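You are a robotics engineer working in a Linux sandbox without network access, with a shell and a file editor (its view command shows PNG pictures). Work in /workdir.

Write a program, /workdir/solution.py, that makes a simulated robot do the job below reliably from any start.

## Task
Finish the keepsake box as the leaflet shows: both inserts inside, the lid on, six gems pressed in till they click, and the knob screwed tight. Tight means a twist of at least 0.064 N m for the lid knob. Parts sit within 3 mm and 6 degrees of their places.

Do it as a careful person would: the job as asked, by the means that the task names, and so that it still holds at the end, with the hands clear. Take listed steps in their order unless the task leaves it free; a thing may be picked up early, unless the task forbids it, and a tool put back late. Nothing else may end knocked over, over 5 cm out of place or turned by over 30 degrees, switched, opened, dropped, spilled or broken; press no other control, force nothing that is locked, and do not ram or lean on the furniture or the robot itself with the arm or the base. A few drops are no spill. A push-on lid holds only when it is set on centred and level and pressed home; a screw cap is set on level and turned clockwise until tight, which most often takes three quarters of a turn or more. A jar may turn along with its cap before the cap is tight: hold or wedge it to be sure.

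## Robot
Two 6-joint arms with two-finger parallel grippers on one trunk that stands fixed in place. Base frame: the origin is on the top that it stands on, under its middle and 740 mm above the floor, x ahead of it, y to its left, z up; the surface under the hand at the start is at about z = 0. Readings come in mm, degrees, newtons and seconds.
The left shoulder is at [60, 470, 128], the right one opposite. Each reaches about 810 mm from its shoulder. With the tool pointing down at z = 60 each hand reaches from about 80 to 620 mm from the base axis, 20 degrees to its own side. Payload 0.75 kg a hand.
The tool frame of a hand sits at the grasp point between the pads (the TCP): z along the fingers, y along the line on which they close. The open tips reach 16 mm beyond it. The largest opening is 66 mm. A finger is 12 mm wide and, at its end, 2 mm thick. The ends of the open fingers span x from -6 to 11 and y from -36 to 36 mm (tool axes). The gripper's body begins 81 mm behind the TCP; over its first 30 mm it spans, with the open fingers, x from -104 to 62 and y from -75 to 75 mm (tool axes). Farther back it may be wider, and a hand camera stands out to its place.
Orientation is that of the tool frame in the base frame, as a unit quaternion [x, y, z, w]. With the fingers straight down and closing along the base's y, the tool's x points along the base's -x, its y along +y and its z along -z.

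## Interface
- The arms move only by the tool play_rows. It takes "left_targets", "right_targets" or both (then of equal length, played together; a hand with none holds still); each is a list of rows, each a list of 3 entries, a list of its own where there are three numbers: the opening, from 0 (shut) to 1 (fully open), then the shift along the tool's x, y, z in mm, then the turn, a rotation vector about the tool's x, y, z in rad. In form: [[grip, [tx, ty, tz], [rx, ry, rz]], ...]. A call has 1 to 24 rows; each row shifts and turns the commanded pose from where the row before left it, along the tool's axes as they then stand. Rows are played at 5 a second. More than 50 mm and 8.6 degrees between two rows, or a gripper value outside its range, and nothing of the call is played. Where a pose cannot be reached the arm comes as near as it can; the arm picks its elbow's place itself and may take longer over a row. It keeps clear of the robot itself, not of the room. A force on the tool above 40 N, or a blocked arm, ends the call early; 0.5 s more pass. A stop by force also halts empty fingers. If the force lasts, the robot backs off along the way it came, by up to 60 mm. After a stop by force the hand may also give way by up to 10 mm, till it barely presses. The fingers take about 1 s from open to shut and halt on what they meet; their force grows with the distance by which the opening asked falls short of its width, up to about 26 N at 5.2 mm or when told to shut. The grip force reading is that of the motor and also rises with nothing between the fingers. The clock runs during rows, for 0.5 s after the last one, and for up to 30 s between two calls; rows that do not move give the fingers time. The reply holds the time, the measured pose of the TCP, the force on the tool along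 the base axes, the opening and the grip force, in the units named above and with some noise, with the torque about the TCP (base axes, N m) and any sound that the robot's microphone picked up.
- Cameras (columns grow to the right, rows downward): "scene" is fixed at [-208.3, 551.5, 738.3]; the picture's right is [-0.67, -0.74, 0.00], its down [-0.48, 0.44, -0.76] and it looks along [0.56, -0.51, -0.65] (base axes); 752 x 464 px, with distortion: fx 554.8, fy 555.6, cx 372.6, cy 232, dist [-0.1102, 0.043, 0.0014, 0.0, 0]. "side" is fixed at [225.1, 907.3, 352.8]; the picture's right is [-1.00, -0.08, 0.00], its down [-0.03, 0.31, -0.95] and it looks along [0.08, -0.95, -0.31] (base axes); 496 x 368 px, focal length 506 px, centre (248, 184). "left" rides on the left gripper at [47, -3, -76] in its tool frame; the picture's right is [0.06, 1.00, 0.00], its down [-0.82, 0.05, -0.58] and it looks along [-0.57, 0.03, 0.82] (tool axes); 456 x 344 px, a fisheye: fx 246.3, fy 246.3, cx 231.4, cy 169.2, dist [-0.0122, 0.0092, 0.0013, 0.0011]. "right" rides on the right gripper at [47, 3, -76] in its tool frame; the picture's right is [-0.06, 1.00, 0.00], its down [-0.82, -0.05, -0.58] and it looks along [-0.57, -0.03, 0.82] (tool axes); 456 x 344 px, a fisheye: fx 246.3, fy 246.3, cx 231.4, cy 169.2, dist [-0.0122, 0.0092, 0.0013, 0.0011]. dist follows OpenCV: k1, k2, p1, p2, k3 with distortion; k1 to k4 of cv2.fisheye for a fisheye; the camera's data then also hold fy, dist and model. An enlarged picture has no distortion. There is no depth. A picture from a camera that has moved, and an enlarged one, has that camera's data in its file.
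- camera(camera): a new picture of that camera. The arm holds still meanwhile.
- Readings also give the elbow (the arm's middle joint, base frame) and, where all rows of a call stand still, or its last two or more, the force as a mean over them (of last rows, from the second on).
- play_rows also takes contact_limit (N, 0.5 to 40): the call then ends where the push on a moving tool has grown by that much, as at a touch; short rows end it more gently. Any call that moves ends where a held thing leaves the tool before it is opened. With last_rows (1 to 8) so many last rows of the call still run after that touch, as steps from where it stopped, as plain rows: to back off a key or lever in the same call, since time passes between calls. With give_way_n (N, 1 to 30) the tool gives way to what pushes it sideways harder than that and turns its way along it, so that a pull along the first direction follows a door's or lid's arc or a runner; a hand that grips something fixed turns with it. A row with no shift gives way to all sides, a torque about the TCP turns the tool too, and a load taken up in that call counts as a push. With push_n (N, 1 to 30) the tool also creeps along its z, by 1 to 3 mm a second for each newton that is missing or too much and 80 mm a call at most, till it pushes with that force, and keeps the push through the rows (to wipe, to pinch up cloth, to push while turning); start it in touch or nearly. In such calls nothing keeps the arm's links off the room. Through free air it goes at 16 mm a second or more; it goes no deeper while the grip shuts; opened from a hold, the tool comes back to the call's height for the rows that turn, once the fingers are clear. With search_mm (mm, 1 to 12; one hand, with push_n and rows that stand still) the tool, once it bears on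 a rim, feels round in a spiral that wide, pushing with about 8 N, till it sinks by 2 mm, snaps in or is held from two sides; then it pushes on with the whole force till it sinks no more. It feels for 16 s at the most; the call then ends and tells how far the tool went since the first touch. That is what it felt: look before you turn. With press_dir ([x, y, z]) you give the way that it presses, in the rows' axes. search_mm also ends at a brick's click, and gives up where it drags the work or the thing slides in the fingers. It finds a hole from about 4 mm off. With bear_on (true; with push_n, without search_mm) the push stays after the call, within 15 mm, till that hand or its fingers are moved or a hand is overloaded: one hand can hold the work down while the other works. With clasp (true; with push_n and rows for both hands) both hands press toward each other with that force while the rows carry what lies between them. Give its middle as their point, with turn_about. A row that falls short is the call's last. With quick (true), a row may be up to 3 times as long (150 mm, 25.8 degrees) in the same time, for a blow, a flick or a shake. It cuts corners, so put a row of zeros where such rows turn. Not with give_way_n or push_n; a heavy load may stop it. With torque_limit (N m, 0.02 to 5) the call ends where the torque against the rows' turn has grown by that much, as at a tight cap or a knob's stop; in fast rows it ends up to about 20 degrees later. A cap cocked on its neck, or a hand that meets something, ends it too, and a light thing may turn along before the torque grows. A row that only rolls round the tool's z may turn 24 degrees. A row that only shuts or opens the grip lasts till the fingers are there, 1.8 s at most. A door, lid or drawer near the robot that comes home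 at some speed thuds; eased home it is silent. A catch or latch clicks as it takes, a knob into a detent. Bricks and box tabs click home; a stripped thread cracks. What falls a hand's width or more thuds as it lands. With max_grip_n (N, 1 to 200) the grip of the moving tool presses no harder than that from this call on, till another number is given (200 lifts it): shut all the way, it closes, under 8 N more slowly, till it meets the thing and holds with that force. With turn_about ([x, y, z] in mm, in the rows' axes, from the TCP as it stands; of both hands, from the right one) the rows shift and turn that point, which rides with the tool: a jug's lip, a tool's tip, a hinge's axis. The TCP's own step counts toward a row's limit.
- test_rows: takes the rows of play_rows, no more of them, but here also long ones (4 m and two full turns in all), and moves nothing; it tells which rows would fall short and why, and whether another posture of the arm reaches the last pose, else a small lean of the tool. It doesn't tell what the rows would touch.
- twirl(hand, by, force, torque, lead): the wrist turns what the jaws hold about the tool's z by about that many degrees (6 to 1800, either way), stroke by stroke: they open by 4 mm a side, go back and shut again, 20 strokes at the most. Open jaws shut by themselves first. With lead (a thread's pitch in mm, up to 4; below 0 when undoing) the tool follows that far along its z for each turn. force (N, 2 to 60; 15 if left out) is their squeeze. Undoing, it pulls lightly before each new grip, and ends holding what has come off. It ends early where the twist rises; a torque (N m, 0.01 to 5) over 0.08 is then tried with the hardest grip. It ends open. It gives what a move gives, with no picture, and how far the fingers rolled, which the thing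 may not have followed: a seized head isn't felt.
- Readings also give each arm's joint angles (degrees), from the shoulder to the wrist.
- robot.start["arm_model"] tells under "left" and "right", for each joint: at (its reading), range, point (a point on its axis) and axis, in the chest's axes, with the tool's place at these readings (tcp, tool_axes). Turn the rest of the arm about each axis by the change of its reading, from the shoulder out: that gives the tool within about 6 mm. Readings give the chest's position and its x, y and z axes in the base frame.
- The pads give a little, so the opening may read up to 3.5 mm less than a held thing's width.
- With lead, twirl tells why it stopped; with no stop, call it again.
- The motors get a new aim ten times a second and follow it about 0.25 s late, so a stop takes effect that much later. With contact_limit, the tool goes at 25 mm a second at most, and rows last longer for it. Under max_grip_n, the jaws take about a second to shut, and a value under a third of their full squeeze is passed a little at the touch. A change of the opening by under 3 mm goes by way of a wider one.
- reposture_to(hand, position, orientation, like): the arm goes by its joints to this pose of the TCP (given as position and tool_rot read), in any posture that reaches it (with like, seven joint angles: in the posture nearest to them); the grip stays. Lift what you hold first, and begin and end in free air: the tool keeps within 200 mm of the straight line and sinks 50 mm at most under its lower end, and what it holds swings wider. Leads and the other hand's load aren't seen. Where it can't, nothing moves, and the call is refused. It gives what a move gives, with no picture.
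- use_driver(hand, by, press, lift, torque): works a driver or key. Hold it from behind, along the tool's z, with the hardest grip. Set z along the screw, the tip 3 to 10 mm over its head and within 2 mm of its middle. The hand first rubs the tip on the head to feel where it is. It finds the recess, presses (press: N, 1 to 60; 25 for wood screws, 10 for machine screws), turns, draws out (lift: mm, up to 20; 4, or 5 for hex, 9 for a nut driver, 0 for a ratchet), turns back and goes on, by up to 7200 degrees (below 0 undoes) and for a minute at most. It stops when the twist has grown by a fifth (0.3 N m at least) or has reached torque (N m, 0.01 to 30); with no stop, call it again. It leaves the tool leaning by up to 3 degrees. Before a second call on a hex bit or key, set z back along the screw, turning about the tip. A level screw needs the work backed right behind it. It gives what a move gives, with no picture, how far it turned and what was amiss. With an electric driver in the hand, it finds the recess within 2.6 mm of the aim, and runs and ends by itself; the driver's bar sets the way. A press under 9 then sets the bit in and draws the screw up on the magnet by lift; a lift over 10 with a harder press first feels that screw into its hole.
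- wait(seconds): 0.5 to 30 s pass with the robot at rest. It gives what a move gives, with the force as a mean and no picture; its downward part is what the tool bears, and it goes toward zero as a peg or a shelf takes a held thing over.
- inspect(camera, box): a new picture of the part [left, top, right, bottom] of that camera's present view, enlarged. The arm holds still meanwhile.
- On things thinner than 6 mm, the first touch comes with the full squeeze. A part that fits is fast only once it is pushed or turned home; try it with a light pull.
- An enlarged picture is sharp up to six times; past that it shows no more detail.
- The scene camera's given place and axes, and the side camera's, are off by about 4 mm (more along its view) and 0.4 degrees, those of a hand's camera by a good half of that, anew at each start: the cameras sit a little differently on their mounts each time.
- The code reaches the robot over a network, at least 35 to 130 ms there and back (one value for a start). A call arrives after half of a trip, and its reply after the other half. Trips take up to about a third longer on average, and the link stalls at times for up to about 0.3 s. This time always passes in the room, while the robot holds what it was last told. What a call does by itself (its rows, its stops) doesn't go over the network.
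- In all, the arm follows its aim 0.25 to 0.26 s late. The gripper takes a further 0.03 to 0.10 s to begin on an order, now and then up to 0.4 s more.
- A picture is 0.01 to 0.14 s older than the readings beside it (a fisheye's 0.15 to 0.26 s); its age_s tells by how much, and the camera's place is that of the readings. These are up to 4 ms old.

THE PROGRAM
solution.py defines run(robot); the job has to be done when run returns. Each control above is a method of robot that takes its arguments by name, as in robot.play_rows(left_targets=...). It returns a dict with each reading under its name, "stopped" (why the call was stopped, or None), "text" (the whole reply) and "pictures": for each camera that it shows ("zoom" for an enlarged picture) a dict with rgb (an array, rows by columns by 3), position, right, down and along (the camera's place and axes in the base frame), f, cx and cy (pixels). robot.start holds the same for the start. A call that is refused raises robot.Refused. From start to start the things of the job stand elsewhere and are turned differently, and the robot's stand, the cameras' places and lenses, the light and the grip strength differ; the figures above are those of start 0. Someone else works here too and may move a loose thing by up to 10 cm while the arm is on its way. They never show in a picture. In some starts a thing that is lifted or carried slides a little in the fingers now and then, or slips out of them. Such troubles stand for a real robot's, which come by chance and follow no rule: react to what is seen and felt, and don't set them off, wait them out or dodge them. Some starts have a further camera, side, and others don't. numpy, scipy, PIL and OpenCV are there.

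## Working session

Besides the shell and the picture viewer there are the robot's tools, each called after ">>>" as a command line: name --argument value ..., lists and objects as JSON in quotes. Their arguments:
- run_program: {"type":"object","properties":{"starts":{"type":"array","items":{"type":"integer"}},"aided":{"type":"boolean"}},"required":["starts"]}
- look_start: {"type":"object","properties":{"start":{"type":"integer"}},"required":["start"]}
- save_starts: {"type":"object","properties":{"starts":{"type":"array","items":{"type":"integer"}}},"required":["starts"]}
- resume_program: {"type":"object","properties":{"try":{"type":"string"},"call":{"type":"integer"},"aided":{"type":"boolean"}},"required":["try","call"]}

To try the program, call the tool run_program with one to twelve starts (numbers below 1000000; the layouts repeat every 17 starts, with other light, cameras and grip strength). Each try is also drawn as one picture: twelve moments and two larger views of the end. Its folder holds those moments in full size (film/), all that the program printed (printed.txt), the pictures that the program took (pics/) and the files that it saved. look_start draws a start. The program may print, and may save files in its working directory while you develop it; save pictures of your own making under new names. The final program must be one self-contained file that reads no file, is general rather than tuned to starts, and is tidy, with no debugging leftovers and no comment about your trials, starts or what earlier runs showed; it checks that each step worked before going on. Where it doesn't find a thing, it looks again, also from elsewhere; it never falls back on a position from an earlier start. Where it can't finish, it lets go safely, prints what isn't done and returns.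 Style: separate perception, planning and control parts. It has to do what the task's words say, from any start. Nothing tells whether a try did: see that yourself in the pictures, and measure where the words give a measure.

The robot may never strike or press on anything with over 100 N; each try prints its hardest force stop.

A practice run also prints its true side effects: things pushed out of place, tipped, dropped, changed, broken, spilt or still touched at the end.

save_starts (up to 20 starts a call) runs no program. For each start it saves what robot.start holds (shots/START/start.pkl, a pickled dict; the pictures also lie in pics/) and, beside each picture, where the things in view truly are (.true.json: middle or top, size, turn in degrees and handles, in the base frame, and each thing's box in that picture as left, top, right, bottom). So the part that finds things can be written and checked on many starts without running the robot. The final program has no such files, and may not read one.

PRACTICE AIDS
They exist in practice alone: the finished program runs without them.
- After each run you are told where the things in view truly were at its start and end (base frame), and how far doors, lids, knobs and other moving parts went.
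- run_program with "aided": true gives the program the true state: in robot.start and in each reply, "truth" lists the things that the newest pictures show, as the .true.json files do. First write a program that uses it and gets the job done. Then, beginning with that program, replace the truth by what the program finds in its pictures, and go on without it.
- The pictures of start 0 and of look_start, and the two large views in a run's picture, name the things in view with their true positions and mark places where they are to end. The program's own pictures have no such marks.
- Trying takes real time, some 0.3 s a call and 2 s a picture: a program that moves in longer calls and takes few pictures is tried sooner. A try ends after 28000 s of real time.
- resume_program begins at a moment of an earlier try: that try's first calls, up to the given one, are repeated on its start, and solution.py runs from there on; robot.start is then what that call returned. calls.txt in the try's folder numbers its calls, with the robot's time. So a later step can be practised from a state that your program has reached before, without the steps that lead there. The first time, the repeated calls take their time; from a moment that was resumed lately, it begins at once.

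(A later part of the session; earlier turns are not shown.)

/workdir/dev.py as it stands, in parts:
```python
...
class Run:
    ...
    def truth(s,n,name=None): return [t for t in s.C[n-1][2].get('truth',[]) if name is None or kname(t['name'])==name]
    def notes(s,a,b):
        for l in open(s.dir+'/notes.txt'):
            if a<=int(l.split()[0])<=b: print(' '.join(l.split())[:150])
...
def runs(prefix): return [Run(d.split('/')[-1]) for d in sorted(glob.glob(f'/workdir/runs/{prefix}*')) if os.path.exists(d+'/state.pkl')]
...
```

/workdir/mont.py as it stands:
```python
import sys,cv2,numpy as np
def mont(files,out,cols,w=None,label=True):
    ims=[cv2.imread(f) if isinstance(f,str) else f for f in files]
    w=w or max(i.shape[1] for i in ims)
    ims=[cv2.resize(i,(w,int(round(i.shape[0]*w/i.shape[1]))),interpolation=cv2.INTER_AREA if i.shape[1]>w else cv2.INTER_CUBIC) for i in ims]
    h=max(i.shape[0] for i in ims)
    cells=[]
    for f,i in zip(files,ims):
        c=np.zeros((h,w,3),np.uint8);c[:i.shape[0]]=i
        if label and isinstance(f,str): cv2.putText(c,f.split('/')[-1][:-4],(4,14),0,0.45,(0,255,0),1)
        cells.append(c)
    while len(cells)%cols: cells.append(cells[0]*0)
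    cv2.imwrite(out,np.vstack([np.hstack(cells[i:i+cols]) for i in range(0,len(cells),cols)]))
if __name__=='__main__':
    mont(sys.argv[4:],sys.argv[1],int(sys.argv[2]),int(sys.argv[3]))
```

```bash
cd /workdir && export OMP_NUM_THREADS=1; grep -h -A1 " seated [a-z]* gem\| seated knob" runs/019*/notes.txt runs/020*/notes.txt | grep -v "^--" | paste - - | sed 's/  */ /g; s/seated //; s/[0-9]* SEATED? the//' | grep -v "\[0. 0.\]\|\[0. 0. *\]" | cut -c1-175; cat t51.py | head -20; python3 t51.py 020 2>&1 | tail -12 | cut -c1-200
```

```text
178 oval gem [0.78 0.56 0.61 0.67 0.54 0.59] 103 [ 0.28 0.05 1.15 -0.18 0.36 -0.23] [0.98 1. ]	 left oval gem True [372.0, 74.0, 65.0] 0 90.00
429 square gem [0.86 0.69 0.71 0.61] 69 [-0.15 0.16 1.21 0.27 0.12 -0.81] [1. 1.]	 left square gem True [372.0, 100.0, 65.0] 0 86.00
473 square gem [0.81 0.62 0.7 0.77 0.58] 72 [-0.25 -0.13 1.25 -0.18 0.27 0.64] [1. 1.]	 right square gem True [370.0, -24.0, 65.0] 0 -88.00
514 round gem [0.92 0.68 0.65 0.74 0.75 0.72] 61 [ 0.14 -0.19 1.45 -0.06 -0.05 0.02] [1. 0.98]	 left round gem True [370.0, 126.0, 65.0] 0 -166.00
561 round gem [0.84 0.68 0.72 0.72 0.76 0.74 0.73] 64 [-0.36 -1.1 1.29 0.1 0.2 0.05] [1. 0.99]	 right round gem True [369.0, -50.0, 65.0] 22 -102.00
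260 oval gem [0.72 0.64 0.58 0.56 0.46 0.59 0.59 0.53] 104 [ 0.25 -0.24 1.29 -0.51 0.29 -0.02] [0.95 0.95]	 left oval gem True [371.0, 122.0, 65.0] 0 93.00
327 oval gem [0.85 0.8 0.71 0.78 0.78 0.59 0.54 0.51] 89 [ 0.12 0.25 1.39 -0.21 0.04 -0.31] [1. 1.]	 right oval gem True [375.0, 51.0, 65.0] 0 -86.00
361 square gem [0.82 0.71 0.71 0.78 0.72 0.62] 83 [-0.36 -0.3 1.14 -0.12 0.17 -0.75] [1. 1.]	 left square gem True [369.0, 148.0, 65.0] 0 2.00
440 square gem [0.76 0.7 0.7 0.71 0.74 0.82] 85 [ 0.17 0.03 1.02 -0.18 0.31 0.13] [1. 0.91]	 right square gem True [376.0, 25.0, 65.0] 0 3.00
485 round gem [0.68 0.68 0.54 0.64 0.61 0.53] 69 [-0.27 1.23 2.46 0.17 -0. -0.04] [1. 0.96]	 left round gem True [367.0, 176.0, 66.0] 26 97.00
569 round gem [0.67 0.58 0.58 0.71 0.71 0.78 0.6 ] 68 [ 0.31 1.24 1.73 -0.26 -0.08 -0.01] [0.98 0.98]	 right round gem True [379.0, 1.0, 66.0] 24 -116.00
601 round gem [0.75 0.62 0.6 0.47 0.67 0.52 0.66] 68 [ 0.37 1.52 2.47 0.3 -0.12 -0.03] [0.98 0.98]	 right round gem True [379.0, 1.0, 66.0] 24 -116.00
630 round gem [0.67 0.57 0.53 0.7 0.7 0.74] 67 [ 0.36 1.26 1.7 -0.12 -0.07 -0. ] [0.98 0.98]	 right round gem True [379.0, 1.0, 66.0] 24 -116.00
660 round gem [0.67 0.58 0.5 0.7 0.69 0.7 0.57] 67 [ 0.37 1.25 1.68 -0.09 -0.09 0.01] [0.98 0.98]	 right round gem True [379.0, 1.0, 66.0] 24 -116.00
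700 knob [0.82] 184 [ 0.84 -0.32 1.2 -0.26 -1.84 0.48] [0.98 0.92]	 knob True [374.0, 85.0, 74.0] 0 -162.00
189 oval gem [0.92 0.57 0.65 0.71 0.75 0.78] 89 [ 0.01 -0.1 1.13 -0.31 -0.05 0.52] [0.98 1. ]	 left oval gem True [357.0, 75.0, 65.0] 0 94.00
234 oval gem [0.89 0.83 0.8 0.6 0.75 0.67 0.76 0.7 0.69] 100 [-0.03 0.02 1.45 -0.25 0.17 1.16] [0.95 1. ]	 right oval gem True [363.0, 3.0, 65.0] 0 97.00
311 square gem [0.68 0.63 0.69 0.53 0.69] 78 [-0.42 -1.18 0.64 0.11 0.1 -0.59] [0.92 1. ]	 right square gem True [365.0, -24.0, 66.0] 10 -86.00
382 round gem [0.91 0.82 0.65 0.46 0.73 0.77 0.85] 61 [ 0.14 -0.08 1.47 -0.05 -0.04 -0.01] [0.97 0.99]	 left round gem True [353.0, 126.0, 65.0] 0 132.00
430 round gem [0.78 0.68 0.7 0.66 0.66 0.63 0.7 ] 58 [-0.36 -1.23 0.92 -0.14 0.12 0.03] [0.95 0.96]	 right round gem True [367.0, -50.0, 66.0] 27 -55.00
509 knob [0.78] 179 [-0.43 -0.45 1.47 -0.71 0.57 -0.06] [1. 1.]	 knob True [361.0, 39.0, 74.0] 0 -44.00
633 knob [0.8] 179 [ 0.14 0.15 -0.17 1.02 -1.09 0.07] [0.9 0.95]	 knob True [367.0, 42.0, 71.0] 0 -12.00
226 oval gem [0.71 0.64 0.67 0.56 0.49 0.65 0.51] 104 [ 0.35 -0.07 1.13 -0.23 0.29 0.41] [0.98 1. ]	 left oval gem True [318.0, 72.0, 65.0] 0 -88.00
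326 square gem [0.91 0.73 0.6 0.81 0.87] 69 [-0.22 -0.19 1.25 -0.73 0.05 0.09] [1. 1.]	 left square gem True [318.0, 98.0, 65.0] 0 180.00
374 square gem [0.75 0.63 0.75 0.72] 94 [-0.3 -0.17 1.33 -0.15 0.09 1.38] [1. 1.]	 right square gem True [317.0, -26.0, 65.0] 0 93.00
483 round gem [0.88 0.7 0.71 0.7 0.73 0.65] 67 [-0.43 0.68 2.26 0.37 0.04 0.08] [1. 1.]	 left round gem True [319.0, 124.0, 65.0] 20 -129.00
529 round gem [0.92 0.79 0.59 0.71 0.6 0.58 0.77] 66 [-0.04 -0.06 1.55 -0.08 0.03 0. ] [1. 1.]	 right round gem True [317.0, -53.0, 65.0] 0 -153.00
601 knob [0.8] 179 [-0.46 -0.21 1.59 -0.46 1.33 0.02] [0.97 0.89]	 knob True [318.0, 34.0, 74.0] 0 -113.00
260 oval gem [0.77 0.35 0.54 0.53 0.59 0.91 0.54 0.49] 99 [-2.21 -0.13 3.13 -0.22 0.51 2.22] [0.98 0.88]	 right oval gem True [317.0, 47.0, 65.0] 11 -86.00
306 square gem [0.6 0.61 0.65 0.61 0.5 ] 82 [-0.3 0.99 1.72 0.05 0.03 0.57] [1. 1.]	 left square gem True [320.0, 148.0, 66.0] 10 -180.00
354 square gem [0.84 0.63 0.81 0.8 0.76 0.65] 82 [-0.27 -0.08 1.17 0.08 0.11 0.04] [1. 1.]	 right square gem True [320.0, 23.0, 65.0] 0 -90.00
426 round gem [0.92 0.86 0.68 0.74 0.65 0.54 0.67] 60 [-0.16 -0.09 1.27 -0.24 0.27 0.02] [0.9 0.97]	 left round gem True [320.0, 171.0, 65.0] 0 105.00
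549 round gem [0.87 0.57 0.67 0.64 0.62 0.62] 66 [ 0.39 -0. 1.58 0.07 -0.09 0.01] [0.94 0.96]	 right round gem True [319.0, -3.0, 65.0] 0 -48.00
625 knob [0.8] 186 [-0.45 -0.11 1.54 -0.46 1.63 -0.07] [0.98 0.98]	 knob True [319.0, 85.0, 74.0] 0 -114.00
211 oval gem [0.83 0.7 0.79 0.86 0.62 0.63 0.63 0.68 0.81] 102 [ 0.34 0.17 1.81 -0.18 -0.09 0.62] [0.99 0.97]	 left oval gem True [371.0, 22.0, 65.0] 0 89.00
329 square gem [0.86 0.79 0.79 0.89 0.64] 71 [-0.08 -0.15 1.38 -0.35 -0.08 -0.33] [1. 1.]	 left square gem True [370.0, 48.0, 65.0] 0 -1.00
539 square gem [0.84 0.79 0.56 0.7 0.68] 71 [ 0.05 0.19 0.93 0.26 0.15 -0.13] [1. 1.]	 right square gem True [369.0, -76.0, 65.0] 0 1.00
610 round gem [0.94 0.75 0.81 0.79 0.65 0.61] 68 [-0.21 -0.1 1.31 0.08 -0.16 0.01] [0.96 0.98]	 left round gem True [371.0, 73.0, 65.0] 0 -7.00
659 round gem [0.8 0.71 0.78 0.77 0.72 0.69 0.72] 61 [ 0.17 -0.59 0.81 -0.34 -0.24 0.03] [0.97 0.97]	 right round gem True [369.0, -102.0, 65.0] 23 119.00
752 knob [0.8] 181 [ 0.92 0. 1.23 0.51 -2.15 0.19] [1. 0.98]	 knob True [370.0, -13.0, 74.0] 0 -21.00
185 oval gem [0.52 0.63 0.54 0.63 0.45 0.56 0.6 0.61] 150 [ 1.01 -1.03 4.91 0.48 0.29 0.58] [0.96 0.96]	 left oval gem True [369.0, -22.0, 65.0] 11 86.00
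291 oval gem [0.86 0.53 0.68 0.78 0.51 0.59 0.49] 91 [ 0.11 0.06 1.41 -0.44 -0.6 -1.63] [0.94 0.95]	 right oval gem True [367.0, -94.0, 65.0] 0 -92.00
371 square gem [0.91 0.66 0.73 0.68 0.82] 71 [-0.01 -0.04 1.13 -0.19 0.06 0.04] [1. 1.]	 left square gem True [367.0, 4.0, 65.0] 0 -180.00
414 square gem [0.81 0.67 0.56 0.74 0.81] 93 [-0.32 -0.01 1.36 0.51 0.14 -0.71] [1. 1.]	 right square gem True [367.0, -120.0, 65.0] 0 -92.00
563 round gem [0.86 0.71 0.59 0.56 0.67 0.73 0.71 0.64] 64 [-0.1 -0.02 1.32 0.31 -0.11 0.02] [0.98 0.96]	 right round gem True [367.0, -145.0, 65.0] 0 72.00
194 oval gem [0.74 0.62 0.67 0.46 0.64 0.87 0.46 0.59] 89 [-1.93 -0.47 0.88 -0.26 0.81 0.7 ] [1. 1.]	 left oval gem True [317.0, 122.0, 65.0] 9 -89.00
264 oval gem [0.92 0.69 0.66 0.63 0.63 0.55 0.65 0.72 0.7 ] 89 [-0.13 -0.16 1.36 -0.37 0.7 0.72] [1. 1.]	 right oval gem True [318.0, 50.0, 65.0] 0 89.00
306 square gem [0.8 0.77 0.68 0.69 0.75] 70 [ 0.05 -0.05 0.86 -0.23 0. -0.72] [1. 1.]	 left square gem True [319.0, 148.0, 65.0] 0 -92.00
343 square gem [0.86 0.82 0.73 0.65] 71 [ 0.33 0.13 1.28 0.1 -0. -0.13] [1. 0.82]	 right square gem True [319.0, 24.0, 65.0] 0 89.00
385 round gem [0.92 0.65 0.5 0.75 0.75 0.71] 64 [-0.12 -0.02 1.23 0.09 -0.05 0.04] [0.98 0.93]	 left round gem True [318.0, 173.0, 65.0] 0 105.00
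426 round gem [0.89 0.73 0.73 0.84 0.7 0.65] 65 [-0.09 -0.61 2.11 -0.15 -0.18 -0.03] [0.99 1. ]	 right round gem True [319.0, -2.0, 65.0] 12 -129.00
494 knob [0.81] 187 [-0.55 -0.1 1.43 -0.44 1.72 -0.19] [0.94 1. ]	 knob True [318.0, 86.0, 74.0] 0 99.00
271 oval gem [0.88 0.74 0.6 0.83 0.74 0.63] 102 [ 0.04 0.36 1.22 -0.33 0.42 -0.73] [0.99 1. ]	 left oval gem True [315.0, 124.0, 65.0] 0 89.00
603 square gem [0.86 0.69 0.61 0.74] 69 [ 0.14 0.12 1.28 -0.31 0.23 0.1 ] [1. 1.]	 left square gem True [317.0, 149.0, 65.0] 0 -2.00
648 square gem [0.81 0.82 0.75 0.72 0.74] 79 [-0.2 -0.33 0.94 -0.28 0.39 0.13] [1. 0.91]	 right square gem True [313.0, 25.0, 65.0] 0 -92.00
720 round gem [0.91 0.71 0.62 0.69 0.55 0.75] 59 [-0.19 -0.15 1.3 -0.12 0.11 0.01] [0.99 1. ]	 left round gem True [316.0, 174.0, 65.0] 0 133.00
765 round gem [0.87 0.67 0.65 0.73 0.71 0.63] 62 [ 0.26 0.23 1.68 0.13 -0.14 -0.02] [0.95 1. ]	 right round gem True [313.0, 0.0, 65.0] 0 -10.00
860 knob [0.78] 185 [ 0.71 -0.25 1.32 0.03 -1.81 0.17] [1. 0.98]	 knob True [316.0, 86.0, 74.0] 0 37.00
182 oval gem [0.56 0.37 0.54 0.49 0.45 0.61 0.48 0.65] 99 [-1.25 0.41 0.37 -0.31 0.07 0.25] [0.7 0.9]	 left oval gem True [364.0, 73.0, 65.0] 7 92.00
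304 square gem [0.67 0.57 0.65 0.55] 68 [ 0.04 -0.11 0.6 -0.15 -0.19 0.07] [1. 0.84]	 left square gem True [367.0, 98.0, 65.0] 0 90.00
375 round gem [0.89 0.71 0.61 0.66 0.62 0.7 ] 62 [-0.01 -0.18 1.3 0.15 -0.03 -0.05] [0.96 1. ]	 left round gem True [368.0, 123.0, 65.0] 0 -171.00
487 knob [0.71] 193 [ 0.4 -0.1 1.61 -0.35 -1.59 0.13] [0.91 0.86]	 knob True [365.0, 37.0, 74.0] 0 -167.00
186 oval gem [0.74 0.33 0.68 0.88 0.43 0.42 0.7 ] 89 [-2.18 -0.67 1.52 -0.31 0.54 0.56] [1. 1.]	 left oval gem True [368.0, 123.0, 65.0] 11 -89.00
262 oval gem [0.92 0.64 0.63 0.67 0.55 0.79 0.7 ] 88 [ 0.06 -0.15 1.77 0.12 -0.24 -1.13] [0.97 0.97]	 right oval gem True [371.0, 52.0, 65.0] 0 90.00
304 square gem [0.9 0.74 0.62 0.82 0.74] 68 [-0.17 0.19 1.32 -0.02 0.3 0.17] [1. 1.]	 left square gem True [370.0, 150.0, 65.0] 0 1.00
370 square gem [0.76 0.77 0.75 0.72 0.82] 85 [-0.04 0. 1.04 -0.27 0.22 0.12] [1. 1.]	 right square gem True [372.0, 26.0, 65.0] 0 90.00
484 knob [0.79] 186 [ 0.85 0.3 1.21 0.92 -1.81 0.02] [1. 0.88]	 knob True [371.0, 88.0, 74.0] 0 -166.00
276 oval gem [0.77 0.61 0.71 0.68 0.6 0.64 0.64 0.7 0.71] 95 [ 0.12 0.1 -0.09 -0.1 0.53 -0.21] [0.98 1. ]	 right oval gem True [317.0, 51.0, 63.0] 0 91.00
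633 square gem [0.88 0.71 0.71 0.74 0.82] 78 [-0.07 0.39 1.25 -0.19 -0.08 -0.01] [1. 1.]	 right square gem True [317.0, 26.0, 65.0] 0 0.00
753 round gem [0.93 0.85 0.7 0.69 0.57 0.78] 59 [-0.09 -0.18 1.22 -0.25 0.21 -0.03] [0.92 0.97]	 left round gem True [320.0, 174.0, 65.0] 0 92.00
992 knob [0.8] 179 [ 0.67 -0.07 1.46 0.32 -1.63 0.17] [1. 0.95]	 knob True [318.0, 88.0, 74.0] 0 -22.00
225 oval gem [0.84 0.84 0.77 0.74 0.71 0.6 0.69 0.7 ] 101 [-0.05 0.26 1.37 -0.49 0.39 0.47] [1. 1.]	 left oval gem True [370.0, 23.0, 65.0] 0 89.00
375 square gem [0.78 0.67 0.7 0.67 0.74] 72 [-0.42 -0.08 1.02 -0.23 0.16 -0.05] [1. 1.]	 left square gem True [368.0, 49.0, 65.0] 0 -90.00
523 round gem [0.9 0.49 0.83 0.89 0.84 0.78 0.68] 61 [-0.05 -0.02 1.27 -0.19 0.01 -0.01] [0.98 1. ]	 left round gem True [368.0, 74.0, 65.0] 0 79.00
609 round gem [0.89 0.81 0.75 0.65 0.72 0.72] 60 [-0.14 0.24 1.42 0.25 0.2 0.01] [0.97 1. ]	 right round gem True [368.0, -100.0, 65.0] 0 -104.00
667 knob [0.81] 180 [ 0.83 -0.06 1.33 0.12 -1.99 0.11] [1. 0.97]	 knob True [368.0, -14.0, 74.0] 0 121.00
313 oval gem [0.76 0.8 0.59 0.67 0.7 0.66 0.7 ] 89 [-0.05 -0.58 1.32 -0.22 0.05 -0.51] [0.96 1. ]	 left oval gem True [326.0, 129.0, 69.0] 2 -91.00
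358 oval gem [0.89 0.6 0.56 0.69 0.79 0.58 0.71 0.77 0.62] 98 [ 0.03 -0.72 1.23 0.16 0.54 1.11] [0.98 1. ]	 right oval gem True [324.0, 58.0, 67.0] 2 89.00
592 round gem [0.84 0.8 0.54 0.6 0.62 0.75 0.76] 60 [-0.1 -0.4 1.38 -0.06 0.12 0. ] [0.93 1. ]	 left round gem True [325.0, 182.0, 71.0] 2 -46.00
635 round gem [0.89 0.73 0.75 0.87 0.8 0.66] 65 [-0.13 -0.32 1.11 0.08 -0.11 -0.01] [0.94 0.98]	 right round gem True [324.0, 8.0, 65.0] 2 -127.00
709 knob [0.76] 187 [-0.47 -0.27 2.01 1.19 1.37 0.12] [0.97 0.97]	 knob True [323.0, 96.0, 77.0] 2 11.00
274 oval gem [0.89 0.48 0.8 0.64 0.53 0.66 0.55] 88 [ 0.24 0.41 1.35 -0.29 0. -1.27] [0.96 1. ]	 right oval gem True [365.0, -95.0, 65.0] 0 -91.00
380 square gem [0.82 0.65 0.76 0.75 0.77] 79 [ 0.39 -0.14 0.98 -0.29 0.54 0.48] [1. 1.]	 left square gem True [366.0, 3.0, 65.0] 0 -179.00
481 round gem [0.92 0.78 0.77 0.78 0.66 0.62 0.59] 63 [-0.14 -0.09 1.3 0.08 -0.05 0.01] [0.98 0.98]	 left round gem True [365.0, 29.0, 65.0] 0 -73.00
565 knob [0.82] 177 [ 0.73 0.11 1.31 0.21 -1.63 -0.17] [1. 0.97]	 knob True [367.0, -58.0, 73.0] 0 29.00
180 oval gem [0.34 0.33 0.27 0.28 0.25 0.3 0.26] 104 [ 1.44 1.03 2.99 -0.19 -0.15 0.12] [0.86 0.78]	 left oval gem True [320.0, 129.0, 67.0] 6 62.00
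221 oval gem [0.44 0.4 0.37 0.48 0.39 0.44 0.33] 87 [ 2.22 0.15 -0.25 -0.09 0.31 -0.1 ] [0.98 0.97]	 left oval gem True [317.0, 128.0, 66.0] 15 62.00
260 oval gem [0.88 0.77 0.54 0.6 0.84 0.74 0.8 ] 84 [-0.09 -0.34 0.99 -0.27 0.16 0.9 ] [0.93 0.88]	 left oval gem True [318.0, 125.0, 65.0] 0 91.00
365 square gem [0.8 0.62 0.71 0.69 0.71] 80 [-0.06 0.12 1.35 -0.38 -0.2 0.25] [1. 1.]	 left square gem True [319.0, 152.0, 65.0] 0 -90.00
509 round gem [0.93 0.81 0.71 0.52 0.63 0.76 0.65 0.74] 65 [-0. -0.13 1.32 0.23 -0.09 -0.01] [0.9 0.94]	 left round gem True [320.0, 176.0, 65.0] 0 -15.00
551 round gem [0.9 0.57 0.58 0.7 0.7 0.64] 61 [ 0.22 0.01 1.81 -0.01 0.19 0. ] [0.91 0.93]	 right round gem True [317.0, 1.0, 65.0] 0 69.00
629 knob [0.82] 177 [ 0.61 -0.29 1.46 -0.11 -2.06 -0.01] [1. 0.92]	 knob True [319.0, 87.0, 74.0] 0 -79.00
291 oval gem [0.77 0.52 0.65 0.68 0.63 0.56 0.62 0.67 0.6 ] 98 [ 0.2 0.09 1.05 -0.12 0.23 -0.73] [0.98 1. ]	 right oval gem True [320.0, 50.0, 65.0] 0 -90.00
366 square gem [0.79 0.78 0.7 0.55 0.71] 71 [ 0.41 0.15 1.16 -0.41 -0.37 -0.18] [1. 1.]	 left square gem True [321.0, 149.0, 65.0] 0 0.00
475 square gem [0.78 0.65 0.67 0.7 0.66] 80 [-0.13 0.33 1.18 -0.08 0.33 -0.62] [1. 0.86]	 right square gem True [317.0, 23.0, 65.0] 0 -91.00
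527 round gem [0.82 0.75 0.56 0.65 0.74 0.76] 63 [-0.07 -0.38 1.18 -0.31 0.13 -0.01] [0.96 0.99]	 left round gem True [315.0, 173.0, 65.0] 0 -103.00
572 round gem [0.92 0.77 0.52 0.75 0.61 0.84] 64 [-0.13 0.08 1.45 0.27 -0.15 -0. ] [0.95 0.98]	 right round gem True [317.0, -2.0, 65.0] 0 -49.00
650 knob [0.8] 184 [-0.63 -0.13 1.37 -0.42 1.33 0.06] [1. 1.]	 knob True [317.0, 86.0, 74.0] 0 -30.00
236 oval gem [0.86 0.76 0.74 0.75 0.59 0.52 0.61 0.56] 99 [ 0.24 0.22 1.19 -0.44 0.27 -1.44] [1. 1.]	 left oval gem True [368.0, 77.0, 65.0] 0 89.00
309 oval gem [0.57 0.66 0.68 0.71 0.8 0.53 0.7 ] 149 [ 1.04 0.47 4.16 -0.37 -0.15 1.18] [1. 1.]	 right oval gem False [370.0, 4.0, 65.0] 10 86.00
338 oval gem [0.84 0.82 0.78 0.63 0.68 0.66 0.53 0.64 0.63] 99 [ 1.28 -0.24 3.26 0.11 -0.14 -1.95] [0.96 1. ]	 right oval gem True [370.0, 4.0, 65.0] 10 86.00
414 square gem [0.73 0.69 0.78 0.71 0.74] 81 [ 0.49 0.17 1.21 -0.23 -0.27 -0.15] [1. 1.]	 left square gem True [369.0, 103.0, 65.0] 0 179.00
508 square gem [0.89 0.72 0.72 0.77 0.59] 68 [-0.32 0.01 -0.24 0.18 0.21 -0.12] [1. 1.]	 right square gem True [369.0, -22.0, 63.0] 0 0.00
610 round gem [0.86 0.75 0.61 0.74 0.68 0.64 0.71] 66 [-0.03 0.75 1.51 0.23 0.25 -0.01] [1. 1.]	 left round gem True [368.0, 128.0, 65.0] 13 135.00
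716 knob [0.77] 179 [-0.34 -0.24 1.59 -0.74 1.1 0.19] [0.95 0.99]	 knob True [368.0, 40.0, 74.0] 0 159.00
from dev import *
import dev,collections
def fit7(views, shape, guess, spread, screens=(), axes=np.eye(3)):
    stiffness, search = stiffness_of(spread, axes), 2.5 * max(spread[:3])
    edges = Edges(views, shape, guess, search, screens)
    if len(edges.slope) < 12:
        return Fit(guess)
    place, settled = nudged(guess, edges.best_step(stiffness)), 0
    search = min(search / 3, 2 + search / 8)
    sc=max(view.scale(place[:3, 3]) for view in views)
    prior=np.zeros((7,7));prior[:6,:6]=stiffness;prior[6,6]=1/(FR*sc)**2
    step=np.zeros(7)
    while settled < 3:
        edges = Edges(views, shape, place, search, screens)
        offset, clarity = edges.offsets()
        slope=np.c_[edges.slope,np.ones(len(offset))]
        step[:6]=0;drift = np.r_[difference(guess, place),MU*sc if shape in(ROUND,) else MU*sc/2 if shape in (SQUARE,KNOB) else 0]
        for width in (0.6, 0.4, 0.3, 0.2):
            weight = edge_weights(offset - slope @ step, clarity, max(width * edges.reach, 0.9))
            information = (slope * weight[:, None]).T @ slope
Traceback (most recent call last):
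  File "/workdir/t51.py", line 26, in <module>
    FR,MU,ZS,RCH=map(float,sys.argv[1:5])
    ^^^^^^^^^^^^
ValueError: not enough values to unpack (expected 4, got 1)
```

```bash
cd /workdir && export OMP_NUM_THREADS=1; cat > t65.py <<'E'
from dev import *
import collections
D=collections.defaultdict(list)
for r in [x for p in sys.argv[1:] for x in runs(p)]:
    for l in open(r.dir+'/notes.txt'):
        w=l.replace('[',' ').replace(']',' ').split()
        if w[1]=='fit': D[' '.join(w[2:-9])].append((float(w[-9]),float(w[-8])))
        if w[1]=='tie': D['tie'].append((float(w[2]),float(w[3]) if len(w)>8 else 1))
    last={}
    for n in sorted(r.S):
        for t in r.truth(n):
            if 'gem' in t['name'] and t['centre'][2]>55: last[t['name'],round(t['centre'][1]/20)]=t
    G=[t for t in r.truth(max(r.S)) if 'gem' in t['name'] and t['centre'][2]>55]
    print(r.name[-3:],[(t['centre'][2],t['tilt']) for t in G if t['tilt']>1 or t['centre'][2]!=64],len(G),end='; ')
print()
for k,v in D.items(): v=np.array(v);print(k,len(v),np.sort(v[:,0])[:9],np.median(v[:,0]),np.sort(v[:,1])[:9] if k in('box','tie') else '')
E
python3 t65.py 019 020
```

```text
t68 [] 5; t69 [(65.0, 19)] 6; t71 [] 6; t74 [] 6; t76 [] 6; t77 [] 6; t79 [] 6; t83 [] 6; 101 [] 5; t85 [] 6; t86 [] 6; t87 [] 4; t90 [] 6; t92 [(66.0, 2), (68.0, 2), (65.0, 2), (69.0, 2), (64.0, 2), (70.0, 2)] 6; t96 [] 6; t97 [] 6; t98 [] 6; t99 [] 6; 
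ring insert 99 [0.05 0.55 0.58 0.58 0.58 0.59 0.59 0.59 0.6 ] 0.69 
box 112 [0.62 0.62 0.63 0.64 0.64 0.64 0.64 0.65 0.65] 0.78 [0.   0.   0.29 0.29 0.38 0.4  0.42 0.46 0.47]
tie 214 [0.44 0.48 0.53 0.57 0.58 0.58 0.65 0.65 0.65] 0.83 [0.47 0.48 0.56 0.58 0.59 0.6  0.61 0.63 0.63]
earring insert 90 [0.54 0.54 0.57 0.67 0.68 0.69 0.69 0.7  0.71] 0.79 
lid 483 [0.01 0.32 0.34 0.35 0.35 0.36 0.58 0.62 0.63] 0.83 
oval gem 259 [0.19 0.28 0.29 0.29 0.3  0.31 0.34 0.35 0.37] 0.65 
square gem 258 [0.21 0.22 0.22 0.22 0.24 0.26 0.28 0.29 0.29] 0.57 
round gem 240 [0.27 0.27 0.28 0.28 0.28 0.28 0.28 0.28 0.29] 0.545 
knob 119 [0.24 0.33 0.36 0.37 0.37 0.39 0.39 0.39 0.39] 0.53 
```

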